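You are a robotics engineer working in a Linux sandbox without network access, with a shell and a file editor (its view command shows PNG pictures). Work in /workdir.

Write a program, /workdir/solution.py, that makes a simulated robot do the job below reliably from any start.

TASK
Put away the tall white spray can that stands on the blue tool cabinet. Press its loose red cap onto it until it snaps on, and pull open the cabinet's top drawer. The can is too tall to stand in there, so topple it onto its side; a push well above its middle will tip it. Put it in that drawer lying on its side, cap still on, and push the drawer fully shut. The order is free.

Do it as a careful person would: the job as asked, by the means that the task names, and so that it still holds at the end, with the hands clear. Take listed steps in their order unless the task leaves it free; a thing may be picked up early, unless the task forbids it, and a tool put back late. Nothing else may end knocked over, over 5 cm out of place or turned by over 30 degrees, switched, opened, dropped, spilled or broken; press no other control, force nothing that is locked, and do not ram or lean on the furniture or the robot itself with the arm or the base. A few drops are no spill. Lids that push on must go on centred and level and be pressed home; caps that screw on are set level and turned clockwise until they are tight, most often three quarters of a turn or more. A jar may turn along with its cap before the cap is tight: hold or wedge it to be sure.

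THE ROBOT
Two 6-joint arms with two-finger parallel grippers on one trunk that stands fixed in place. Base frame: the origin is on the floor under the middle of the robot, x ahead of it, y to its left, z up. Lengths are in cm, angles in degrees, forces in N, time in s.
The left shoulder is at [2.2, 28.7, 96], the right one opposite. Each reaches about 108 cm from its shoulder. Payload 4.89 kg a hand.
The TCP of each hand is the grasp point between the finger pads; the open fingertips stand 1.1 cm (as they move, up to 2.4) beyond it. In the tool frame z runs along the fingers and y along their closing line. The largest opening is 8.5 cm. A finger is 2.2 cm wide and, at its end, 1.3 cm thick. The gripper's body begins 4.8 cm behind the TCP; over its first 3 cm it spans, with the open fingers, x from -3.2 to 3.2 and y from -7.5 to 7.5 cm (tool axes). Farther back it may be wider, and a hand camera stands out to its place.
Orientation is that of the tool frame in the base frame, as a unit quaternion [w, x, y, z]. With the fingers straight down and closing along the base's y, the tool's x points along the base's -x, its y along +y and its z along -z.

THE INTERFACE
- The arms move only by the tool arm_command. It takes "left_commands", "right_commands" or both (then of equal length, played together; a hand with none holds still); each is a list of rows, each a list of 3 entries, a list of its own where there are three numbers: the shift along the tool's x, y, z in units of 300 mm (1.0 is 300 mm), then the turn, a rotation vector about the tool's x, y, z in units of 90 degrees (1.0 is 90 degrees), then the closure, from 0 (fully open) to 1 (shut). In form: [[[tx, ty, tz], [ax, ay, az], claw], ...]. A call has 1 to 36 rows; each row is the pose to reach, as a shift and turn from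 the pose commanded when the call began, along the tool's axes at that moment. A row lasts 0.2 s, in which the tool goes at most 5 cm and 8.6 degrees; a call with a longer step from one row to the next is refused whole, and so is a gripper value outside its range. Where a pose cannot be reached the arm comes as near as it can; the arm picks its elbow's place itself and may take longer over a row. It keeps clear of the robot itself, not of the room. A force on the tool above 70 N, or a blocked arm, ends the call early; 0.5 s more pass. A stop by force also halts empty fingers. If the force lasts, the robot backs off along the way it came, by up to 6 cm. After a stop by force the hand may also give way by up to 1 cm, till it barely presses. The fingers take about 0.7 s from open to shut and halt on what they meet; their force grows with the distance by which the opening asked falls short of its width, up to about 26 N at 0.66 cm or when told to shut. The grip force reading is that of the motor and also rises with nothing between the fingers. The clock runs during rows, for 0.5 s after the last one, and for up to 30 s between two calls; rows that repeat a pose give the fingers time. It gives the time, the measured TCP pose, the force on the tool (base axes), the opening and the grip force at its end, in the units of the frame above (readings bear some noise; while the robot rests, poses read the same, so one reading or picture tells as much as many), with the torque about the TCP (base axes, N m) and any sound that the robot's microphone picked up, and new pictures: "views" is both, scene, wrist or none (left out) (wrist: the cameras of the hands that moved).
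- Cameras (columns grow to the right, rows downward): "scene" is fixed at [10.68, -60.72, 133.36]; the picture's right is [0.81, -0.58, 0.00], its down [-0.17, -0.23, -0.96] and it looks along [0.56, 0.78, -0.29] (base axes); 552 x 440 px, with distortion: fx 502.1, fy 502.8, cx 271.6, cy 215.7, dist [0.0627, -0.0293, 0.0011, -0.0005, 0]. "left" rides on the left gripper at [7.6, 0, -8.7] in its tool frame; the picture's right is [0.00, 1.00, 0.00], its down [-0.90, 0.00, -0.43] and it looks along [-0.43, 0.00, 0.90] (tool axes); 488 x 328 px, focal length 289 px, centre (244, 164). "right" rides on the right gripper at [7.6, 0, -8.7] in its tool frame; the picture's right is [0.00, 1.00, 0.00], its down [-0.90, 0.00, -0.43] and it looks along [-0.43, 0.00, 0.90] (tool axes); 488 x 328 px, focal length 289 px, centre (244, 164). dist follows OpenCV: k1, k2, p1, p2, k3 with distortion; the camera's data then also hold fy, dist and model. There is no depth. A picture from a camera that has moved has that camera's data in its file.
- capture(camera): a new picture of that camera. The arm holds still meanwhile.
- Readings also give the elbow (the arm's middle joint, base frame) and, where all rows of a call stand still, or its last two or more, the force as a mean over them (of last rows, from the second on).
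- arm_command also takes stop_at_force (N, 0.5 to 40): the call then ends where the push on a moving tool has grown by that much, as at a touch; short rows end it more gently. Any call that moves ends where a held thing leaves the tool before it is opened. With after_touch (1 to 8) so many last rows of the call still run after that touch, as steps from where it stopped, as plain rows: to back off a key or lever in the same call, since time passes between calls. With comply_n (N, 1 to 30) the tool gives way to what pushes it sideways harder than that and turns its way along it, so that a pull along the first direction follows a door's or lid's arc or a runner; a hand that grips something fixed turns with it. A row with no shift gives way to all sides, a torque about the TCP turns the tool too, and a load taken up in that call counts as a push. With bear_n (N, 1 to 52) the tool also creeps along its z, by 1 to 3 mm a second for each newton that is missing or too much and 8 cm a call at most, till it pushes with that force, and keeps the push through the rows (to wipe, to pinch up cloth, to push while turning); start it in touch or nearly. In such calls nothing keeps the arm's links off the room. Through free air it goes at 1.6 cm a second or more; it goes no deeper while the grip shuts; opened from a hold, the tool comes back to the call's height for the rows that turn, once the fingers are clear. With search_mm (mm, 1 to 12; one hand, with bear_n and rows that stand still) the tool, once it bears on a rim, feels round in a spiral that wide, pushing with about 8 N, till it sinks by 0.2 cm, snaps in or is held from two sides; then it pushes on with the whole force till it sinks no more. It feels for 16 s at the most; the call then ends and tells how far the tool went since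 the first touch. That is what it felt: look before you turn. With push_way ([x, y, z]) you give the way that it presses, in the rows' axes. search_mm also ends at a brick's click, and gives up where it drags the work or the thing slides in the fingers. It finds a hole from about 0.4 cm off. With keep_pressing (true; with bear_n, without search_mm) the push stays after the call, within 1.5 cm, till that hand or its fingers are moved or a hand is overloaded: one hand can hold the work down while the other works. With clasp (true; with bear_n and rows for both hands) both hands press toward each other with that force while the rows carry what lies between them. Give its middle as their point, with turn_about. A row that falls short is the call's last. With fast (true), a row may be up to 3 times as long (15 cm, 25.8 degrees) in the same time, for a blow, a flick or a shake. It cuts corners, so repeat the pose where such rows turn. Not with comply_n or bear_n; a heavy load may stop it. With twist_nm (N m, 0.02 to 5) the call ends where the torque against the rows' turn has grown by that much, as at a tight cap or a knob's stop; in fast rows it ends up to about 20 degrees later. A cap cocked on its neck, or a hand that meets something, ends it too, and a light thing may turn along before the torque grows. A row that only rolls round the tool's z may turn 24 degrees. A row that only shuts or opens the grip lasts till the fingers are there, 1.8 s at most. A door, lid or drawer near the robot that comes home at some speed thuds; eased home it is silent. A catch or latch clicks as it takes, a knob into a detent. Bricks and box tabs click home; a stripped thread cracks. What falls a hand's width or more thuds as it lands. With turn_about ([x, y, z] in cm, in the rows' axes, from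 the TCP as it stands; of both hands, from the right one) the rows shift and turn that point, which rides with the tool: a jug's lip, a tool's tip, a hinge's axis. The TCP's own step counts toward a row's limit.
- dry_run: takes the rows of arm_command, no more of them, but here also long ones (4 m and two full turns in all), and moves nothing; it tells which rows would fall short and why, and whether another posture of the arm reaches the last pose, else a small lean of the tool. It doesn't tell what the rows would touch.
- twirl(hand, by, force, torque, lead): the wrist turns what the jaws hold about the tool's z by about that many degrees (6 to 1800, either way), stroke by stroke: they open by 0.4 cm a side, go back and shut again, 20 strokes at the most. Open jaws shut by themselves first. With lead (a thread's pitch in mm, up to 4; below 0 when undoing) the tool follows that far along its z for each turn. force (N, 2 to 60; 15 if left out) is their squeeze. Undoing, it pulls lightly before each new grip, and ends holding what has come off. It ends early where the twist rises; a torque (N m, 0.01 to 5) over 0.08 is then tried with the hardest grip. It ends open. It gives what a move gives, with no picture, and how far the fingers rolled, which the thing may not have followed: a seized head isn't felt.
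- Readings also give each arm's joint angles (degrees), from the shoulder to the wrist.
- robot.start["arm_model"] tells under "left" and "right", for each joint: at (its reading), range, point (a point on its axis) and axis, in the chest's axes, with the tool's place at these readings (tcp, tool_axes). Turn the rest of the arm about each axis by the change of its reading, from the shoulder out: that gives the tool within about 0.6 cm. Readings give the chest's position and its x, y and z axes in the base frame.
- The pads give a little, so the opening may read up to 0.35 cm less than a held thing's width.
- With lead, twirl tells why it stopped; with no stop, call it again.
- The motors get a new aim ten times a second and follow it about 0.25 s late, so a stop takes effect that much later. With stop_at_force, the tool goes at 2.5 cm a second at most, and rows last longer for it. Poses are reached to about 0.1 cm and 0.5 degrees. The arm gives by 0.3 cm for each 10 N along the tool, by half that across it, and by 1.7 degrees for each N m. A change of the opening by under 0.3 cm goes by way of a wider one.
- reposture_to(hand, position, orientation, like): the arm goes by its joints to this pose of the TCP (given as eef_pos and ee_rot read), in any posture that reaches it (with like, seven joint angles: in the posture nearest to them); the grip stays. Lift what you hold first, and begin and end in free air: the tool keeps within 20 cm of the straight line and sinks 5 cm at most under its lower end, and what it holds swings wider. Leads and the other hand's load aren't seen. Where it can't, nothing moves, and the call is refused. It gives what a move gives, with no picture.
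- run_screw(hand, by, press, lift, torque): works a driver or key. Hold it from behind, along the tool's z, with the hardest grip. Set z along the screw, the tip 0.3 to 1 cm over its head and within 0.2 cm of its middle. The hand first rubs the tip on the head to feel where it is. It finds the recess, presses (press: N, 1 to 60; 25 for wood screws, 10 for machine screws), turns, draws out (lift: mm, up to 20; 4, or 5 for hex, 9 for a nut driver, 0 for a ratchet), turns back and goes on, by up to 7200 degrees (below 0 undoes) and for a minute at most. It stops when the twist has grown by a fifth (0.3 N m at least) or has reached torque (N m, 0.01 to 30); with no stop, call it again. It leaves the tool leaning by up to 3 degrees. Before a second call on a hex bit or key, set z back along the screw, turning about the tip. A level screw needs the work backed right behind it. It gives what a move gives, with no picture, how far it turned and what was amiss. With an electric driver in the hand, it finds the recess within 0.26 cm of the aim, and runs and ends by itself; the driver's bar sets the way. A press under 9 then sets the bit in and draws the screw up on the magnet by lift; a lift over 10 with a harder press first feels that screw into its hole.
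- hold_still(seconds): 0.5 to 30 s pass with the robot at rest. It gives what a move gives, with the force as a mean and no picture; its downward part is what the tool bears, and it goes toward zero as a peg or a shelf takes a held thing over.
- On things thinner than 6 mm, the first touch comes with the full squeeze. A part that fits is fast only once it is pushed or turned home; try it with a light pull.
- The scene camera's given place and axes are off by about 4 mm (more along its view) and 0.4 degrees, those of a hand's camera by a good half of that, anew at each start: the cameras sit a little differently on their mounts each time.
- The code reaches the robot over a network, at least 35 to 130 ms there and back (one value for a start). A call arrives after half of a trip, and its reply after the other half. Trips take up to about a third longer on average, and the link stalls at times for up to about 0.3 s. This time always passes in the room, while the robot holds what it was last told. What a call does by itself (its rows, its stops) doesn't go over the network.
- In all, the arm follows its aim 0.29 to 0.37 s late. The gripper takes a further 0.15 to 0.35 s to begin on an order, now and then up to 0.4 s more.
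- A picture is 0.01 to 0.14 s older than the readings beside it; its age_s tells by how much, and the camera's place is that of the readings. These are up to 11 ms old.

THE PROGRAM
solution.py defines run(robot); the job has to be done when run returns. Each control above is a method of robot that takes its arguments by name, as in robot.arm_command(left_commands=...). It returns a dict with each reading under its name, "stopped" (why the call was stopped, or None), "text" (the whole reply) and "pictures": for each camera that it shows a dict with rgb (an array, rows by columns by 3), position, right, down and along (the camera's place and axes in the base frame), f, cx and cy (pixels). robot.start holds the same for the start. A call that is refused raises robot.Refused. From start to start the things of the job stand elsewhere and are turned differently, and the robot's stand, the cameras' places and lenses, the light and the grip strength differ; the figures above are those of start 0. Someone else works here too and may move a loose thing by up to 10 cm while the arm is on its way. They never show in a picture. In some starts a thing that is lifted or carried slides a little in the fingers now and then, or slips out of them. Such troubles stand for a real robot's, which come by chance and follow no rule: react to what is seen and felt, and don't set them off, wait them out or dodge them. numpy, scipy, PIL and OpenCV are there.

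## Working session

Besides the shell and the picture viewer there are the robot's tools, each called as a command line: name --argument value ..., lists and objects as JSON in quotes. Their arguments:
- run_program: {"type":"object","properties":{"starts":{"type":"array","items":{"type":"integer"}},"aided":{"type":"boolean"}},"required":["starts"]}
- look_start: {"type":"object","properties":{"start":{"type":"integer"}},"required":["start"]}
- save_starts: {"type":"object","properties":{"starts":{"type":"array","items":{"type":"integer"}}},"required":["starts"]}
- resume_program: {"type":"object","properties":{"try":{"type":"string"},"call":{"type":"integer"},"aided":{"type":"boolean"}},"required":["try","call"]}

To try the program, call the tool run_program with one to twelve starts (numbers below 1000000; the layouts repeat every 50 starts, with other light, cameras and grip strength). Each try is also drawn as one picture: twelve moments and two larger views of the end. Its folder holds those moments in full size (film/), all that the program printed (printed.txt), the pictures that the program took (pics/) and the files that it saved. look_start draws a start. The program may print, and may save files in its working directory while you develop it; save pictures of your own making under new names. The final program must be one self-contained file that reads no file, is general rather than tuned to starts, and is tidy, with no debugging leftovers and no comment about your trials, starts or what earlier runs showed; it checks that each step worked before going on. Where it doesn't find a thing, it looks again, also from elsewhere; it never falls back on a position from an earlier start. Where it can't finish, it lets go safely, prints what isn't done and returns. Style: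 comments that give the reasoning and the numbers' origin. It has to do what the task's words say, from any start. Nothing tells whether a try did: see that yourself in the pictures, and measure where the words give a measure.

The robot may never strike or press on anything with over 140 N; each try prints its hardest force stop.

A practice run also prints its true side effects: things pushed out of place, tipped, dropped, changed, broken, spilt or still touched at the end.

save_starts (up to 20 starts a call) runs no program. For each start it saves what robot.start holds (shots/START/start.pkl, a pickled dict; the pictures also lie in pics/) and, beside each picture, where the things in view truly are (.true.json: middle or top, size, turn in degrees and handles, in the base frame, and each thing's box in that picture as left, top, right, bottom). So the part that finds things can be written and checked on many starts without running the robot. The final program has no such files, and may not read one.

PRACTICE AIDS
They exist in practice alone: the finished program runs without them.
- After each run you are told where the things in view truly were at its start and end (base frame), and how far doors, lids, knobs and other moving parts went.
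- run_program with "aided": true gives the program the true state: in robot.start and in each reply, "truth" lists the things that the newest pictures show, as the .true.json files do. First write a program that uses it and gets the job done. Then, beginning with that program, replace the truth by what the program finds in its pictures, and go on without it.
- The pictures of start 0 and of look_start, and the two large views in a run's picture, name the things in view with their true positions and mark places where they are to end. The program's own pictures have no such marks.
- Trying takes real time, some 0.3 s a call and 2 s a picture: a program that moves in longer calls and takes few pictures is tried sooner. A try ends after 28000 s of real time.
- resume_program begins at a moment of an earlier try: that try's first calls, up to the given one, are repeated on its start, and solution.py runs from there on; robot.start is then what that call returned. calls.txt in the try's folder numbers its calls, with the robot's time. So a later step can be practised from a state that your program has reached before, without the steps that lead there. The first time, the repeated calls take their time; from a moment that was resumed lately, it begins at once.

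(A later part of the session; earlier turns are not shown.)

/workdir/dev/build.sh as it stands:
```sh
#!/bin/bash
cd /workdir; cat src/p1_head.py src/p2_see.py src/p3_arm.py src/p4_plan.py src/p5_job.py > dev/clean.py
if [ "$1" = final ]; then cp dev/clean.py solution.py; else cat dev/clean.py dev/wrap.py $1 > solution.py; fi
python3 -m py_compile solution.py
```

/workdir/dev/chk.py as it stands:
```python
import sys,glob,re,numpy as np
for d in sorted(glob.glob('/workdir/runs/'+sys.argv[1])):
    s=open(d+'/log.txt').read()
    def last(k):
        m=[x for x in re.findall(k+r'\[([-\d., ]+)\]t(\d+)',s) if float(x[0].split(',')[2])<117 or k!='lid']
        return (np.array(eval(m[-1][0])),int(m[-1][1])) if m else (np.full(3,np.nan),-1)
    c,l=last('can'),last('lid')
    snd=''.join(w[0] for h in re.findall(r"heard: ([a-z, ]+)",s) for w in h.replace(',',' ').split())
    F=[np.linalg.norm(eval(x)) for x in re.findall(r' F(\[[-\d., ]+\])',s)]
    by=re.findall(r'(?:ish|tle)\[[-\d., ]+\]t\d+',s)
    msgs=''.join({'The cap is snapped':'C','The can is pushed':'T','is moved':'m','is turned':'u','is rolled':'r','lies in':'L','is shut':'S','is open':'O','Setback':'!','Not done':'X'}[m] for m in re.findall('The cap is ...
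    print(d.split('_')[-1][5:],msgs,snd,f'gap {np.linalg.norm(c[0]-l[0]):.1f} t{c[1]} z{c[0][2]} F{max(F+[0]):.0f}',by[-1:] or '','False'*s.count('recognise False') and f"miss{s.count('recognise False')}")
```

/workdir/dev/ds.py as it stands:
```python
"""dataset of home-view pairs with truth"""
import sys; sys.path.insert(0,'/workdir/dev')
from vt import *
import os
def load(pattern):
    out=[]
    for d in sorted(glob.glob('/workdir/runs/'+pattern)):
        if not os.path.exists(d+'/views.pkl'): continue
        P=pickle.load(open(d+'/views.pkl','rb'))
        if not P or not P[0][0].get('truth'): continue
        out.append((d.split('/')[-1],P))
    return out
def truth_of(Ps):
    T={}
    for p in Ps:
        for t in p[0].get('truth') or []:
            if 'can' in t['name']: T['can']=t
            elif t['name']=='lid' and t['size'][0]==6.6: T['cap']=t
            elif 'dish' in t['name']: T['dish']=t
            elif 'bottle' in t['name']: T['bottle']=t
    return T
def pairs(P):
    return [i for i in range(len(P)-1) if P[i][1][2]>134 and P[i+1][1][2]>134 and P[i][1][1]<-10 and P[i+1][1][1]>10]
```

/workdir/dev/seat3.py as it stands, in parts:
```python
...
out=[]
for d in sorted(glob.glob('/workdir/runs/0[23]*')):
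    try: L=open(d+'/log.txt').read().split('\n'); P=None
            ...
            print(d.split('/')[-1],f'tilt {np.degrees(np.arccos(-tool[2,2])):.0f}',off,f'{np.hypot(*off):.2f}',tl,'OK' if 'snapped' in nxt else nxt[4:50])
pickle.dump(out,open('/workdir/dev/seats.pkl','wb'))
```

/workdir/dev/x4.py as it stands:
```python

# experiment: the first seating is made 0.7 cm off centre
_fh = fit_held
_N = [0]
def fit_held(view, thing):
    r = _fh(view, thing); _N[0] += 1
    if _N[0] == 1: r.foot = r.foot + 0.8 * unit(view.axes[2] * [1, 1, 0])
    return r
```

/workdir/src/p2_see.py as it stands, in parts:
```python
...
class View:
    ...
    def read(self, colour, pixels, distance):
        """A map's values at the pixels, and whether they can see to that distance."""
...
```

run_program --starts '[55]' --aided true

```text
start 55: the program ran to its end; ended at 318 s after 139 calls; force stops 0; side effects: none; picture: runs/038_start55/film.png
truly, at the start (base frame, cm): penetrating oil can middle [85.3, 4.2, 104.1], turned 110.0 degrees; top tool cabinet drawer middle [71.5, -3.0, 87.2], slid to 0.0 (shut 0.0, open 37.5); lid middle [71.7, -11.0, 98.3], turned 90.0 degrees
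truly, at the end (base frame, cm): top tool cabinet drawer middle [71.5, -3.0, 87.2], slid to 0.0 (shut 0.0, open 37.5)
truly, parts that move: top tool cabinet drawer slides from 0 (shut) to 375 (open) mm: 0 at the start, 0 to 261.2 on the way, 0 at the end; second tool cabinet drawer slides from 0 (shut) to 375 (open) mm: 0 at the start, 0 to 0 on the way, 0 at the end; third tool cabinet drawer slides from 0 (shut) to 375 (open) mm: 0 at the start, 0 to 0 on the way, 0 at the end; fourth tool cabinet drawer slides from 0 (shut) to 375 (open) mm: 0 at the start, 0 to 0 on the way, 0 at the end
Setback: the load has slipped out of the fingers
```

```bash
cd /workdir && python3 dev/chk.py '038*'; sed -n 21,80p runs/038_start55/log.txt | cut -c1-180
```

```text
55 OmCT!LS sc gap 7.2 t90 z88.5 F0  
>>> The drawer is open by 26 cm.
26 r8 [38.1, -29.9, 136.8]      
27 capture right v3 
28 capture left v4 
    recognise True BARE[85.1, 4.3, 104.1]s0.68 CAP[71.7, -11.0, 98.3]s0.83 DISH[82.7, -23.0, 98.1]s0.75 BOTTLE[82.0, 18.3, 107.3]s0.79 
30 r14 [72.4, -14.1, 109.0]      
31 capture right v5 
33 r14 [37.9, -30.0, 137.0]      
    inspect_cap CAP[72.1, -11.1, 98.3]s0.96 
    carry -0.7 left pick [ 85.1   4.3 108. ] z[ 0.22 -0.13 -0.97] place [ 65.4   5.8 108. ] z[ 0.22 -0.13 -0.97] 
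35 l20 [83.0, 5.5, 116.8]      
36 capture left v6 
    find_again BARE[85.1, 4.3, 104.1]s0.68 -> BARE[85.2, 4.2, 104.1]s0.82 
37 l1 [83.2, 5.4, 116.7]      
38 l9 [85.1, 4.2, 108.0]    6  
39 l1 [85.1, 4.2, 108.0]  w6.5    
40 l2 [85.1, 4.2, 110.5]  w6.5    can[85.2, 4.1, 106.6]t0
    path 5 rows, top 112.0 
42 l5 [65.4, 5.7, 111.1]  w6.5  6  can[65.5, 5.6, 107.2]t0
43 l1 [65.3, 5.6, 110.1]  w6.5  4  can[65.4, 5.5, 106.2]t0
44 l14 [65.5, 5.8, 108.0]  w6.5 TOUCH 4  can[65.6, 5.7, 104.1]t0
45 l1 [65.5, 5.8, 108.0]      
46 l4 [63.4, 7.0, 116.6]      
>>> The can is moved to a place with more room.
48 l10 [37.7, 29.8, 137.2]      
49 capture right v7 
50 capture left v8 
    recognise True BARE[65.4, 5.9, 104.1]s0.84 CAP[71.6, -11.0, 98.3]s0.83 DISH[82.6, -23.0, 98.1]s0.78 BOTTLE[81.9, 18.3, 107.3]s0.82 
52 r14 [72.0, -14.0, 108.9]      
53 r1 [72.4, -14.1, 109.2]      
54 capture right v9 
56 r14 [38.1, -30.0, 137.0]      
    inspect_cap CAP[72.1, -11.1, 98.3]s0.96 
    carry 3.3 right pick [ 72.1 -11.1  99. ] z[ 0.26  0.   -0.97] place [ 65.4   5.9 112. ] z[ 0.26  0.   -0.97] 
    carry 3.3 right pick [ 72.1 -11.1  99. ] z[ 0.26  0.   -0.97] place [ 65.4   5.9 112. ] z[ 0.26  0.   -0.97] 
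58 r12 [69.9, -11.2, 107.5]      
59 capture right v10 
    find_again CAP[72.1, -11.1, 98.3]s0.96 -> CAP[71.6, -10.6, 98.3]s0.85 
60 r1 [69.9, -11.2, 107.5]  w0.0    
61 r2 [72.3, -10.7, 104.7]  w0.0    
62 r10 [72.2, -10.7, 103.1]  w0.0 TOUCH 3  
63 r2 [72.1, -10.6, 106.2]  w0.0    
64 r1 [69.4, -10.4, 107.7]  w0.0    
65 r1 [69.4, -10.4, 107.7]      
66 r9 [71.7, -10.5, 99.0]    6  
67 r1 [71.7, -10.5, 99.0]  w6.6    lid[71.7, -10.5, 98.3]t0
68 r2 [71.6, -10.6, 101.5]  w6.6    lid[71.6, -10.6, 100.8]t0
    path 9 rows, top 121.7 
70 r9 [65.5, 5.9, 116.8]  w6.6  6  lid[65.5, 5.9, 116.0]t0
71 capture right v11 
    fit_held CAP[65.4, 5.9, 116.0]s0.00 -> CAP[65.6, 6.2, 116.0]s0.78 
    find_again BARE[65.4, 5.9, 104.1]s0.84 -> BARE[65.6, 6.1, 104.1]s0.81 
72 r1 [64.6, 5.7, 116.8]  w6.6    lid[64.7, 5.7, 116.1]t0
73 r21 [64.7, 5.8, 112.2]  w6.6 TOUCH 4  can[64.8, 5.8, 104.1]t0 lid[64.7, 5.8, 111.4]t0
74 r1 [64.7, 5.8, 112.2]      
75 r4 [62.3, 5.9, 120.8]      
77 r6 [63.4, 4.9, 120.2]      
78 capture right v12 
    find_again CAPPED[65.6, 6.1, 104.8]s0.00 -> CAPPED[64.5, 6.1, 104.8]s0.79 
79 r1 [63.4, 4.9, 120.2]  w0.0    
```

```bash
cd /workdir && sed -i 's/0.8 \* unit/1.35 * unit/' dev/x4.py && dev/build.sh dev/x4.py && echo ok
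```

```text
ok
```

run_program --starts '[13,24,6]' --aided true

```text
start 13: the program ran to its end; ended at 400 s after 175 calls; force stops 0; side effects: none; picture: runs/039_start13/film.png
truly, at the start (base frame, cm): penetrating oil can middle [74.7, 8.9, 104.1], turned 92.0 degrees; top tool cabinet drawer middle [61.5, 2.0, 87.2], slid to 0.0 (shut 0.0, open 37.5); lid middle [55.0, -9.6, 98.3], turned 90.0 degrees; lid middle [65.4, 19.4, 117.5], turned -78.0 degrees; motor oil bottle middle [65.4, 19.4, 107.1], turned -78.0 degrees; steel parts dish middle [65.4, -21.6, 98.1], turned -90.0 degrees
truly, at the end (base frame, cm): penetrating oil can middle [63.4, 3.3, 88.5], turned -6.0 degrees; top tool cabinet drawer middle [61.5, 2.0, 87.2], slid to -0.0 (shut 0.0, open 37.5); lid middle [65.4, 19.4, 117.5], turned -78.0 degrees; motor oil bottle middle [65.4, 19.4, 107.1], turned -78.0 degrees
truly, parts that move: top tool cabinet drawer slides from 0 (shut) to 375 (open) mm: 0 at the start, 0 to 258.6 on the way, -0 at the end; second tool cabinet drawer slides from 0 (shut) to 375 (open) mm: 0 at the start, 0 to 0 on the way, 0 at the end; third tool cabinet drawer slides from 0 (shut) to 375 (open) mm: 0 at the start, 0 to 0 on the way, 0 at the end; fourth tool cabinet drawer slides from 0 (shut) to 375 (open) mm: 0 at the start, 0 to 0 on the way, 0 at the end
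Setback: the cap did not snap on

start 24: the program ran to its end; ended at 402 s after 177 calls; force stops 0; side effects: none; picture: runs/039_start24/film.png
truly, at the start (base frame, cm): penetrating oil can middle [87.9, 3.8, 104.1], turned -140.0 degrees; top tool cabinet drawer middle [71.5, 7.0, 87.2], slid to 0.0 (shut 0.0, open 37.5); lid middle [75.4, 24.4, 117.5], turned -78.0 degrees; motor oil bottle middle [75.4, 24.4, 107.1], turned -78.0 degrees; lid middle [65.0, -4.6, 98.3], turned 90.0 degrees
truly, at the end (base frame, cm): penetrating oil can middle [73.3, 7.8, 88.5], turned 179.0 degrees; top tool cabinet drawer middle [71.5, 7.0, 87.2], slid to -0.0 (shut 0.0, open 37.5); lid middle [75.4, 24.4, 117.5], turned -78.0 degrees
truly, parts that move: top tool cabinet drawer slides from 0 (shut) to 375 (open) mm: 0 at the start, 0 to 257.5 on the way, -0 at the end; second tool cabinet drawer slides from 0 (shut) to 375 (open) mm: 0 at the start, 0 to 0 on the way, 0 at the end; third tool cabinet drawer slides from 0 (shut) to 375 (open) mm: 0 at the start, 0 to 0 on the way, 0 at the end; fourth tool cabinet drawer slides from 0 (shut) to 375 (open) mm: 0 at the start, 0 to 0 on the way, 0 at the end
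Setback: the cap did not snap on

start 6: the program ran to its end; ended at 488 s after 215 calls; force stops 0; side effects: none; picture: runs/039_start6/film.png
truly, at the start (base frame, cm): penetrating oil can middle [88.6, 9.6, 104.1], turned 94.0 degrees; top tool cabinet drawer middle [66.5, 2.0, 87.2], slid to 0.0 (shut 0.0, open 37.5); lid middle [75.3, -6.0, 98.3], turned 90.0 degrees; steel parts dish middle [85.7, -18.0, 98.1], turned -90.0 degrees
truly, at the end (base frame, cm): penetrating oil can middle [68.1, 2.8, 88.5], turned -4.0 degrees; top tool cabinet drawer middle [66.5, 2.0, 87.2], slid to -0.0 (shut 0.0, open 37.5)
truly, parts that move: top tool cabinet drawer slides from 0 (shut) to 375 (open) mm: 0 at the start, 0 to 256.8 on the way, -0 at the end; second tool cabinet drawer slides from 0 (shut) to 375 (open) mm: 0 at the start, 0 to 0 on the way, 0 at the end; third tool cabinet drawer slides from 0 (shut) to 375 (open) mm: 0 at the start, 0 to 0 on the way, 0 at the end; fourth tool cabinet drawer slides from 0 (shut) to 375 (open) mm: 0 at the start, 0 to 0 on the way, 0 at the end
Setback: the cap did not snap on
Setback: the load has slipped out of the fingers
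```

```bash
cd /workdir && python3 dev/chk.py '039*'; grep -B26 'did not snap' runs/039_start13/log.txt | cut -c1-150; dev/build.sh
```

```text
13 Om!CTLS stc gap 7.3 t90 z88.5 F27  
24 Om!CTLS stc gap 7.2 t90 z88.5 F28  
6 Om!CT!LS stc gap 7.2 t90 z88.5 F29  miss6
    find_again BARE[67.4, 2.6, 104.1]s0.82 -> BARE[67.6, 2.7, 104.1]s0.79 
71 l1 [66.6, 3.4, 116.8]  w6.5    lid[66.3, 3.5, 115.9]t1
72 l21 [66.5, 3.3, 112.3]  w6.5 TOUCH 4  can[66.9, 3.1, 104.1]t0 lid[66.3, 3.5, 111.4]t6
73 l1 [66.5, 3.3, 112.3]      
74 l4 [64.4, 4.5, 120.9]      
76 l1 [65.6, 3.8, 120.0]      
77 capture left v12 
    find_again CAPPED[67.6, 2.7, 104.8]s0.00 -> CAPPED[66.5, 3.3, 104.8]s0.81 
78 l1 [65.6, 3.8, 120.0]  w0.0    
79 l2 [66.8, 3.1, 118.2]  w0.0    
80 l14 [66.8, 3.0, 116.3]  w0.0 TOUCH 22  
81 l5 [66.8, 3.1, 116.2] F[3.9, -3.8, 26.6] w0.0  30  
82 l4 [67.0, 3.1, 120.0]  w0.0    
83 l1 [64.6, 4.4, 119.9]  w0.0    
84 l1 [64.6, 4.4, 119.9]      
85 l9 [66.6, 3.5, 111.3]    6  
86 l1 [66.6, 3.5, 111.3]  w6.5    
87 l3 [66.5, 3.4, 112.7]  w6.5    lid[66.4, 3.5, 112.8]t5
88 hol [38.0, -30.0, 137.0]      
89 l3 [66.5, 3.4, 115.9]  w6.5    lid[66.4, 3.5, 116.0]t4
    path 7 rows, top 118.1 
91 l7 [58.3, -6.3, 101.5]  w6.5  6  lid[58.3, -6.3, 101.6]t5
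92 l1 [58.3, -6.4, 100.4]  w6.5  4  lid[58.2, -6.4, 100.5]t5
93 l14 [58.2, -6.4, 98.3]  w6.5 TOUCH 4  lid[58.3, -6.4, 98.5]t0
94 l1 [58.3, -6.4, 98.3]      
95 l4 [56.2, -5.2, 107.0]      
>>> Setback: the cap did not snap on
```

```bash
cd /workdir && python3 dev/chk.py '02[689]*' | awk '{printf "%s:%s ", $1,$2}'; echo; grep -E 'recognise|>>>' runs/039_start6/log.txt | cut -c1-170
```

```text
0:OCmTLS 13:OCmT!!LS 14:OCmTLS 15:OCTLS 16:O!!u!!!u!u!!!!X 17:OCTLS 18:OCTLS 19:OCTLS 20:OCTLS 22:OCT!!S 24:OC!mT!S 28:OCmTLS 16:OCTLS 22:OCTLS 23:OCmTLS 25:OCmTLS 27:OCmTLS 29:OCmTLS 30:OCmTLS 31:OCT!S 32:OCTLS 33:OCTLS 34:OCTLS 36:OCT!!S 6:OCmT!LS 
    recognise False BARE[93.6, 8.5, 99.3]ax[0.98, -0.17, 0.0]s0.53 CAP[75.1, -6.2, 98.3]s0.86 DISH[85.8, -17.9, 98.1]s0.77 BOTTLE[85.7, 22.8, 107.3]s0.79 (9.6s)
>>> The drawer is open by 26 cm.
    recognise False BARE[88.4, 9.5, 104.1]s0.57 CAP[75.0, -6.2, 98.3]s0.86 DISH[85.6, -18.0, 98.1]s0.70 BOTTLE[85.6, 23.0, 107.3]s0.85 
    recognise False BARE[88.4, 9.5, 104.1]s0.57 CAP[75.0, -6.2, 98.3]s0.86 DISH[85.6, -18.0, 98.1]s0.70 BOTTLE[85.6, 23.0, 107.3]s0.85 (6.3s)
    recognise False BARE[88.5, 9.6, 104.1]s0.57 CAP[75.2, -6.1, 98.3]s0.86 DISH[85.7, -17.9, 98.1]s0.77 BOTTLE[85.6, 23.0, 107.3]s0.77 (7.3s)
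    recognise False BARE[88.5, 9.6, 104.1]s0.57 CAP[75.2, -6.1, 98.3]s0.86 DISH[85.7, -17.9, 98.1]s0.77 BOTTLE[85.6, 23.0, 107.3]s0.77 (7.7s)
    recognise False BARE[88.5, 9.4, 104.1]s0.57 CAP[75.2, -6.2, 98.3]s0.87 DISH[85.7, -17.9, 98.1]s0.76 BOTTLE[85.8, 23.0, 107.3]s0.82 (9.2s)
>>> The can is moved to a place with more room.
    recognise True BARE[72.1, 14.6, 104.1]s0.77 CAP[75.0, -6.1, 98.3]s0.85 DISH[85.6, -17.9, 98.1]s0.71 BOTTLE[85.6, 23.0, 107.3]s0.86 
>>> Setback: the cap did not snap on
    recognise True BARE[72.0, 14.6, 104.1]s0.78 CAP[66.7, -8.5, 98.3]s0.87 DISH[85.6, -18.0, 98.1]s0.69 BOTTLE[85.6, 23.0, 107.3]s0.85 
>>> The cap is snapped on.
    recognise True CAPPED[72.0, 14.5, 104.8]s0.85 DISH[85.6, -18.0, 98.1]s0.67 BOTTLE[85.6, 23.0, 107.3]s0.85 
>>> The can is pushed over.
    recognise True CAPPED[76.1, 6.2, 99.3]ax[0.43, -0.9, 0.0]s0.80 DISH[85.6, -18.0, 98.1]s0.72 BOTTLE[85.5, 23.0, 107.3]s0.86 (5.2s)
>>> Setback: the load has slipped out of the fingers
    recognise True CAPPED[76.9, 6.6, 99.3]ax[0.43, -0.9, 0.0]s0.81 DISH[85.6, -18.0, 98.1]s0.70 BOTTLE[85.5, 23.0, 107.3]s0.85 
>>> The can lies in the drawer with its cap on.
>>> The drawer is shut.
>>> The can is put away.
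```

run_program --starts '[100,101,102,103,104,105,107,108,109,110,111,112]' --aided true

```text
start 100: the program ran to its end; ended at 281 s after 125 calls; force stops 0; side effects: none; picture: runs/040_start100/film.png
truly, at the start (base frame, cm): penetrating oil can middle [83.2, 3.4, 104.1], turned 61.0 degrees; top tool cabinet drawer middle [71.5, -3.0, 87.2], slid to 0.0 (shut 0.0, open 37.5); lid middle [75.4, 22.5, 117.5], turned -78.0 degrees; motor oil bottle middle [75.4, 22.5, 107.1], turned -78.0 degrees; lid middle [65.0, -6.5, 98.3], turned 90.0 degrees
truly, at the end (base frame, cm): top tool cabinet drawer middle [71.5, -3.0, 87.2], slid to -0.0 (shut 0.0, open 37.5); lid middle [75.4, 22.5, 117.5], turned -78.0 degrees
truly, parts that move: top tool cabinet drawer slides from 0 (shut) to 375 (open) mm: 0 at the start, 0 to 259 on the way, -0 at the end; second tool cabinet drawer slides from 0 (shut) to 375 (open) mm: 0 at the start, 0 to 0 on the way, 0 at the end; third tool cabinet drawer slides from 0 (shut) to 375 (open) mm: 0 at the start, 0 to 0 on the way, 0 at the end; fourth tool cabinet drawer slides from 0 (shut) to 375 (open) mm: 0 at the start, 0 to 0 on the way, 0 at the end

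start 101: the program ran to its end; ended at 236 s after 107 calls; force stops 0; side effects: none; picture: runs/040_start101/film.png
truly, at the start (base frame, cm): penetrating oil can middle [73.6, 8.5, 104.1], turned -102.0 degrees; top tool cabinet drawer middle [66.5, 7.0, 87.2], slid to 0.0 (shut 0.0, open 37.5)
truly, at the end (base frame, cm): penetrating oil can middle [68.4, 7.5, 88.5], turned 173.0 degrees; top tool cabinet drawer middle [66.5, 7.0, 87.2], slid to -0.0 (shut 0.0, open 37.5)
truly, parts that move: top tool cabinet drawer slides from 0 (shut) to 375 (open) mm: 0 at the start, 0 to 259.6 on the way, -0 at the end; second tool cabinet drawer slides from 0 (shut) to 375 (open) mm: 0 at the start, 0 to 0 on the way, 0 at the end; third tool cabinet drawer slides from 0 (shut) to 375 (open) mm: 0 at the start, 0 to 0 on the way, 0 at the end; fourth tool cabinet drawer slides from 0 (shut) to 375 (open) mm: 0 at the start, 0 to 0 on the way, 0 at the end

start 102: the program ran to its end; ended at 271 s after 127 calls; force stops 0; side effects: none; picture: runs/040_start102/film.png
truly, at the start (base frame, cm): penetrating oil can middle [63.0, -1.9, 104.1], turned -166.0 degrees; top tool cabinet drawer middle [66.5, -3.0, 87.2], slid to 0.0 (shut 0.0, open 37.5); lid middle [60.0, -15.8, 98.3], turned 90.0 degrees; lid middle [70.4, 13.2, 117.5], turned -78.0 degrees; steel parts dish middle [70.4, -27.8, 98.1], turned -90.0 degrees; motor oil bottle middle [70.4, 13.2, 107.1], turned -78.0 degrees
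truly, at the end (base frame, cm): top tool cabinet drawer middle [66.5, -3.0, 87.2], slid to -0.0 (shut 0.0, open 37.5); lid middle [70.4, 13.2, 117.5], turned -78.0 degrees
truly, parts that move: top tool cabinet drawer slides from 0 (shut) to 375 (open) mm: 0 at the start, 0 to 258.1 on the way, -0 at the end; second tool cabinet drawer slides from 0 (shut) to 375 (open) mm: 0 at the start, 0 to 0 on the way, 0 at the end; third tool cabinet drawer slides from 0 (shut) to 375 (open) mm: 0 at the start, 0 to 0 on the way, 0 at the end; fourth tool cabinet drawer slides from 0 (shut) to 375 (open) mm: 0 at the start, 0 to 0 on the way, 0 at the end
Setback: the load has slipped out of the fingers

start 103: the program ran to its end; ended at 235 s after 109 calls; force stops 0; side effects: none; picture: runs/040_start103/film.png
truly, at the start (base frame, cm): penetrating oil can middle [60.7, -23.8, 104.1], turned -30.0 degrees; top tool cabinet drawer middle [66.5, -3.0, 87.2], slid to 0.0 (shut 0.0, open 37.5); lid middle [76.3, 18.0, 117.5], turned -78.0 degrees; lid middle [65.9, -11.0, 98.3], turned 90.0 degrees; steel parts dish middle [76.3, -23.0, 98.1], turned -90.0 degrees; motor oil bottle middle [76.3, 18.0, 107.1], turned -78.0 degrees
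truly, at the end (base frame, cm): penetrating oil can middle [67.9, -3.4, 88.5], turned -5.0 degrees; top tool cabinet drawer middle [66.5, -3.0, 87.2], slid to -0.0 (shut 0.0, open 37.5); lid middle [76.3, 18.0, 117.5], turned -78.0 degrees
truly, parts that move: top tool cabinet drawer slides from 0 (shut) to 375 (open) mm: 0 at the start, 0 to 258 on the way, -0 at the end; second tool cabinet drawer slides from 0 (shut) to 375 (open) mm: 0 at the start, 0 to 0 on the way, 0 at the end; third tool cabinet drawer slides from 0 (shut) to 375 (open) mm: 0 at the start, 0 to 0 on the way, 0 at the end; fourth tool cabinet drawer slides from 0 (shut) to 375 (open) mm: 0 at the start, 0 to 0 on the way, 0 at the end

start 104: the program ran to its end; ended at 226 s after 104 calls; force stops 0; side effects: none; picture: runs/040_start104/film.png
truly, at the start (base frame, cm): penetrating oil can middle [63.7, -15.5, 104.1], turned -130.0 degrees; top tool cabinet drawer middle [71.5, 2.0, 87.2], slid to 0.0 (shut 0.0, open 37.5); lid middle [70.3, -6.0, 98.3], turned 90.0 degrees
truly, at the end (base frame, cm): penetrating oil can middle [72.4, 1.0, 88.5], turned 173.0 degrees; top tool cabinet drawer middle [71.5, 2.0, 87.2], slid to -0.0 (shut 0.0, open 37.5)
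truly, parts that move: top tool cabinet drawer slides from 0 (shut) to 375 (open) mm: 0 at the start, 0 to 258.3 on the way, -0 at the end; second tool cabinet drawer slides from 0 (shut) to 375 (open) mm: 0 at the start, 0 to 0 on the way, 0 at the end; third tool cabinet drawer slides from 0 (shut) to 375 (open) mm: 0 at the start, 0 to 0 on the way, 0 at the end; fourth tool cabinet drawer slides from 0 (shut) to 375 (open) mm: 0 at the start, 0 to 0 on the way, 0 at the end

start 105: the program ran to its end; ended at 289 s after 132 calls; force stops 0; side effects: none; picture: runs/040_start105/film.png
truly, at the start (base frame, cm): penetrating oil can middle [85.3, 4.2, 104.1], turned 110.0 degrees; top tool cabinet drawer middle [71.5, -3.0, 87.2], slid to 0.0 (shut 0.0, open 37.5)
truly, at the end (base frame, cm): top tool cabinet drawer middle [71.5, -3.0, 87.2], slid to -0.0 (shut 0.0, open 37.5)
truly, parts that move: top tool cabinet drawer slides from 0 (shut) to 375 (open) mm: 0 at the start, 0 to 255.9 on the way, -0 at the end; second tool cabinet drawer slides from 0 (shut) to 375 (open) mm: 0 at the start, 0 to 0 on the way, 0 at the end; third tool cabinet drawer slides from 0 (shut) to 375 (open) mm: 0 at the start, 0 to 0 on the way, 0 at the end; fourth tool cabinet drawer slides from 0 (shut) to 375 (open) mm: 0 at the start, 0 to 0 on the way, 0 at the end

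start 107: the program ran to its end; ended at 238 s after 103 calls; force stops 0; side effects: none; picture: runs/040_start107/film.png
truly, at the start (base frame, cm): penetrating oil can middle [61.6, 9.6, 104.1], turned -135.0 degrees; top tool cabinet drawer middle [66.5, 2.0, 87.2], slid to 0.0 (shut 0.0, open 37.5); lid middle [83.3, 23.0, 117.5], turned -78.0 degrees; motor oil bottle middle [83.3, 23.0, 107.1], turned -78.0 degrees; lid middle [72.9, -6.0, 98.3], turned 90.0 degrees
truly, at the end (base frame, cm): penetrating oil can middle [67.2, 2.3, 88.5], turned 174.0 degrees; top tool cabinet drawer middle [66.5, 2.0, 87.2], slid to -0.0 (shut 0.0, open 37.5)
truly, parts that move: top tool cabinet drawer slides from 0 (shut) to 375 (open) mm: 0 at the start, 0 to 258.6 on the way, -0 at the end; second tool cabinet drawer slides from 0 (shut) to 375 (open) mm: 0 at the start, 0 to 0 on the way, 0 at the end; third tool cabinet drawer slides from 0 (shut) to 375 (open) mm: 0 at the start, 0 to 0 on the way, 0 at the end; fourth tool cabinet drawer slides from 0 (shut) to 375 (open) mm: 0 at the start, 0 to 0 on the way, 0 at the end

start 108: the program ran to its end; ended at 236 s after 106 calls; force stops 0; side effects: none; picture: runs/040_start108/film.png
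truly, at the start (base frame, cm): penetrating oil can middle [71.3, 10.3, 104.1], turned 30.0 degrees; top tool cabinet drawer middle [66.5, 7.0, 87.2], slid to 0.0 (shut 0.0, open 37.5); lid middle [83.1, 28.0, 117.5], turned -78.0 degrees
truly, at the end (base frame, cm): penetrating oil can middle [68.0, 8.0, 88.5], turned 0.0 degrees; top tool cabinet drawer middle [66.5, 7.0, 87.2], slid to -0.0 (shut 0.0, open 37.5)
truly, parts that move: top tool cabinet drawer slides from 0 (shut) to 375 (open) mm: 0 at the start, 0 to 259.9 on the way, -0 at the end; second tool cabinet drawer slides from 0 (shut) to 375 (open) mm: 0 at the start, 0 to 0 on the way, 0 at the end; third tool cabinet drawer slides from 0 (shut) to 375 (open) mm: 0 at the start, 0 to 0 on the way, 0 at the end; fourth tool cabinet drawer slides from 0 (shut) to 375 (open) mm: 0 at the start, 0 to 0 on the way, 0 at the end

start 109: the program ran to its end; ended at 256 s after 116 calls; force stops 0; side effects: none; picture: runs/040_start109/film.png
truly, at the start (base frame, cm): penetrating oil can middle [67.5, 5.9, 104.1], turned 53.0 degrees; top tool cabinet drawer middle [61.5, 2.0, 87.2], slid to 0.0 (shut 0.0, open 37.5); lid middle [65.4, 28.9, 117.5], turned -78.0 degrees; lid middle [55.0, -0.1, 98.3], turned 90.0 degrees; motor oil bottle middle [65.4, 28.9, 107.1], turned -78.0 degrees
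truly, at the end (base frame, cm): penetrating oil can middle [63.2, 1.6, 88.5], turned 172.0 degrees; top tool cabinet drawer middle [61.5, 2.0, 87.2], slid to -0.0 (shut 0.0, open 37.5); lid middle [65.4, 28.9, 117.5], turned -78.0 degrees; motor oil bottle middle [65.4, 28.9, 107.1], turned -78.0 degrees
truly, parts that move: top tool cabinet drawer slides from 0 (shut) to 375 (open) mm: 0 at the start, 0 to 257.6 on the way, -0 at the end; second tool cabinet drawer slides from 0 (shut) to 375 (open) mm: 0 at the start, 0 to 0 on the way, 0 at the end; third tool cabinet drawer slides from 0 (shut) to 375 (open) mm: 0 at the start, 0 to 0 on the way, 0 at the end; fourth tool cabinet drawer slides from 0 (shut) to 375 (open) mm: 0 at the start, 0 to 0 on the way, 0 at the end
Setback: the load has slipped out of the fingers

start 110: the program ran to its end; ended at 274 s after 127 calls; force stops 0; side effects: none; picture: runs/040_start110/film.png
truly, at the start (base frame, cm): penetrating oil can middle [60.7, 10.4, 104.1], turned 172.0 degrees; top tool cabinet drawer middle [66.5, 2.0, 87.2], slid to 0.0 (shut 0.0, open 37.5); lid middle [76.8, 23.0, 117.5], turned -78.0 degrees; motor oil bottle middle [76.8, 23.0, 107.1], turned -78.0 degrees; lid middle [66.4, -6.0, 98.3], turned 90.0 degrees
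truly, at the end (base frame, cm): top tool cabinet drawer middle [66.5, 2.0, 87.2], slid to -0.0 (shut 0.0, open 37.5); lid middle [76.8, 23.0, 117.5], turned -78.0 degrees
truly, parts that move: top tool cabinet drawer slides from 0 (shut) to 375 (open) mm: 0 at the start, 0 to 258.4 on the way, -0 at the end; second tool cabinet drawer slides from 0 (shut) to 375 (open) mm: 0 at the start, 0 to 0 on the way, 0 at the end; third tool cabinet drawer slides from 0 (shut) to 375 (open) mm: 0 at the start, 0 to 0 on the way, 0 at the end; fourth tool cabinet drawer slides from 0 (shut) to 375 (open) mm: 0 at the start, 0 to 0 on the way, 0 at the end
Setback: the load has slipped out of the fingers

start 111: the program ran to its end; ended at 239 s after 107 calls; force stops 0; side effects: none; picture: runs/040_start111/film.png
truly, at the start (base frame, cm): penetrating oil can middle [67.8, -1.6, 104.1], turned 37.0 degrees; top tool cabinet drawer middle [61.5, 2.0, 87.2], slid to 0.0 (shut 0.0, open 37.5); lid middle [65.4, 17.1, 117.5], turned -78.0 degrees; motor oil bottle middle [65.4, 17.1, 107.1], turned -78.0 degrees; lid middle [55.0, -11.9, 98.3], turned 90.0 degrees
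truly, at the end (base frame, cm): penetrating oil can middle [63.5, 2.1, 88.5], turned -6.0 degrees; top tool cabinet drawer middle [61.5, 2.0, 87.2], slid to -0.0 (shut 0.0, open 37.5); lid middle [65.4, 17.1, 117.5], turned -78.0 degrees; motor oil bottle middle [65.4, 17.1, 107.1], turned -78.0 degrees
truly, parts that move: top tool cabinet drawer slides from 0 (shut) to 375 (open) mm: 0 at the start, 0 to 259.6 on the way, -0 at the end; second tool cabinet drawer slides from 0 (shut) to 375 (open) mm: 0 at the start, 0 to 0 on the way, 0 at the end; third tool cabinet drawer slides from 0 (shut) to 375 (open) mm: 0 at the start, 0 to 0 on the way, 0 at the end; fourth tool cabinet drawer slides from 0 (shut) to 375 (open) mm: 0 at the start, 0 to 0 on the way, 0 at the end

start 112: the program ran to its end; ended at 276 s after 125 calls; force stops 0; side effects: none; picture: runs/040_start112/film.png
truly, at the start (base frame, cm): penetrating oil can middle [78.3, -21.6, 104.1], turned -143.0 degrees; top tool cabinet drawer middle [83.8, -10.3, 87.2], slid to 0.0 (shut 0.0, open 37.5)
truly, at the end (base frame, cm): top tool cabinet drawer middle [83.8, -10.3, 87.2], slid to -0.0 (shut 0.0, open 37.5)
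truly, parts that move: top tool cabinet drawer slides from 0 (shut) to 375 (open) mm: 0 at the start, 0 to 259.1 on the way, -0 at the end; second tool cabinet drawer slides from 0 (shut) to 375 (open) mm: 0 at the start, 0 to 0 on the way, 0 at the end; third tool cabinet drawer slides from 0 (shut) to 375 (open) mm: 0 at the start, 0 to 0 on the way, 0 at the end; fourth tool cabinet drawer slides from 0 (shut) to 375 (open) mm: 0 at the start, 0 to 0 on the way, 0 at the end
```

```bash
cd /workdir && python3 dev/chk.py '040*'; python3 - <<'E'
import re,subprocess
s=open('/workdir/dev/seat3.py').read().replace("runs/0[23]*","runs/04*").replace('seats.pkl','seats2.pkl')
open('/workdir/dev/seat3b.py','w').write(s)
E
python3 dev/seat3b.py
```

```text
100 OmCTLS sc gap 7.2 t90 z88.5 F11  
101 OCTLS stc gap 7.3 t90 z88.5 F5  
102 OCT!LS stc gap 7.2 t90 z88.5 F7  miss2
103 OCTLS sc gap 7.2 t90 z88.5 F7  
104 OCTLS sc gap 7.3 t90 z88.5 F0  
105 OmCTLS stc gap 7.2 t90 z88.5 F30  
107 OCTLS stc gap 7.2 t90 z88.5 F5  
108 OCTLS sc gap 7.2 t90 z88.5 F8  
109 OCT!LS stc gap 7.3 t90 z88.5 F6  
110 O!CTLS tstc gap 7.3 t90 z88.5 F5  
111 OCTLS stc gap 7.2 t90 z88.5 F6  
112 OmCTLS stc gap 7.3 t90 z88.5 F0  
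040_start100 tilt 15 [0.02 0.03] 0.04 ['0'] OK
040_start101 tilt 25 [ 0.35 -0.09] 0.36 ['0'] OK
040_start102 tilt 15 [-0.3   0.02] 0.30 ['0'] OK
040_start103 tilt 15 [-0.15  0.04] 0.15 ['0'] OK
040_start104 tilt 15 [-0.04  0.01] 0.04 ['1'] OK
040_start105 tilt 15 [ 0.09 -0.27] 0.28 ['0'] OK
040_start107 tilt 15 [0.19 0.06] 0.20 ['0'] OK
040_start108 tilt 15 [-0.25  0.07] 0.26 ['2', '0'] OK
040_start109 tilt 15 [-0.16  0.01] 0.16 ['0'] OK
040_start110 tilt 15 [-0.13 -0.19] 0.23 ['0'] OK
040_start111 tilt 15 [ 0.13 -0.12] 0.18 ['0'] OK
040_start112 tilt 25 [-0.02  0.19] 0.19 ['0'] OK
```

View /workdir/runs/040_start109/film.png

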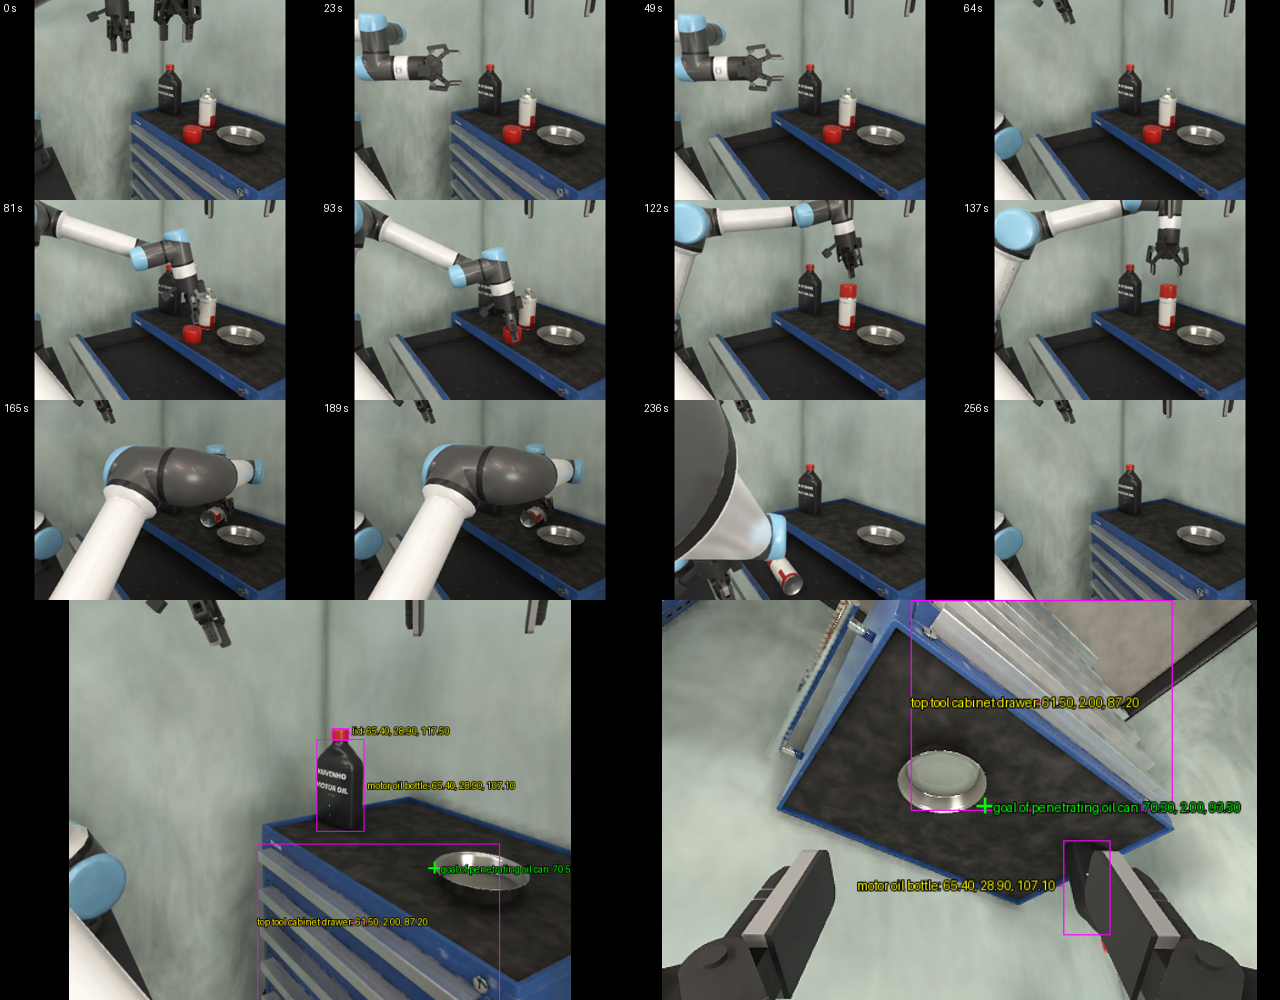

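```bash
cd /workdir && grep -B3 -A2 ' F\[' runs/040_start105/log.txt | cut -c1-150 | head -40; grep -B6 -A12 'slipped' runs/040_start110/log.txt | cut -c1-170
```

```text
14 r8 [50.1, -13.4, 92.3]  w5.5    
15 r1 [50.1, -13.5, 91.6]  w5.5    
16 r5 [55.0, -13.5, 91.0]  w5.5  8  
17 r1 [55.0, -13.6, 91.6] F[-2.1, -2.7, 19.8] w2.4    
18 r27 [29.4, -13.5, 91.6] F[4.6, -1.8, 29.3] w2.4  30  dr25.58
19 r1 [29.4, -13.5, 91.6]  w5.5    
20 r3 [24.9, -13.7, 90.9]  w5.5    
42 r1 [64.2, -6.0, 107.6]      
43 r9 [66.5, -6.0, 99.0]    6  
44 r1 [66.5, -6.0, 99.1]  w6.6    
45 r2 [66.4, -6.0, 101.5]  w6.6    lid[66.3, -6.0, 100.7]t0
    path 8 rows, top 118.7 
47 r8 [66.0, -3.8, 118.4]  w5.9 TOUCH 6 ['heard: thud', 'stopped in row 5 (right hand): the held thing left the tool; the commanded pose is now the measured one'] lid[58.
>>> Setback: the load has slipped out of the fingers
49 r11 [37.7, -30.2, 136.9]      
50 capture right v7 
51 capture left v8 
    recognise True BARE[60.7, 10.1, 104.1]s0.85 CAP[58.8, -3.0, 98.3]s0.88 DISH[76.8, -17.9, 98.1]s0.83 BOTTLE[76.7, 22.8, 107.3]s0.88 (5.4s)
53 r12 [61.2, -5.2, 109.4]      
54 capture right v9 
56 r12 [38.2, -30.0, 137.0]      
    inspect_cap CAP[58.8, -2.9, 98.3]s0.88 
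    carry 3.3 right pick [58.8 -2.9 99. ] z[ 0.25  0.07 -0.97] place [ 60.7  10.1 112. ] z[ 0.25  0.07 -0.97] 
    carry 3.3 right pick [58.8 -2.9 99. ] z[ 0.25  0.07 -0.97] place [ 60.7  10.1 112. ] z[ 0.25  0.07 -0.97] 
58 r11 [56.8, -3.6, 107.7]      
59 capture right v10 
```

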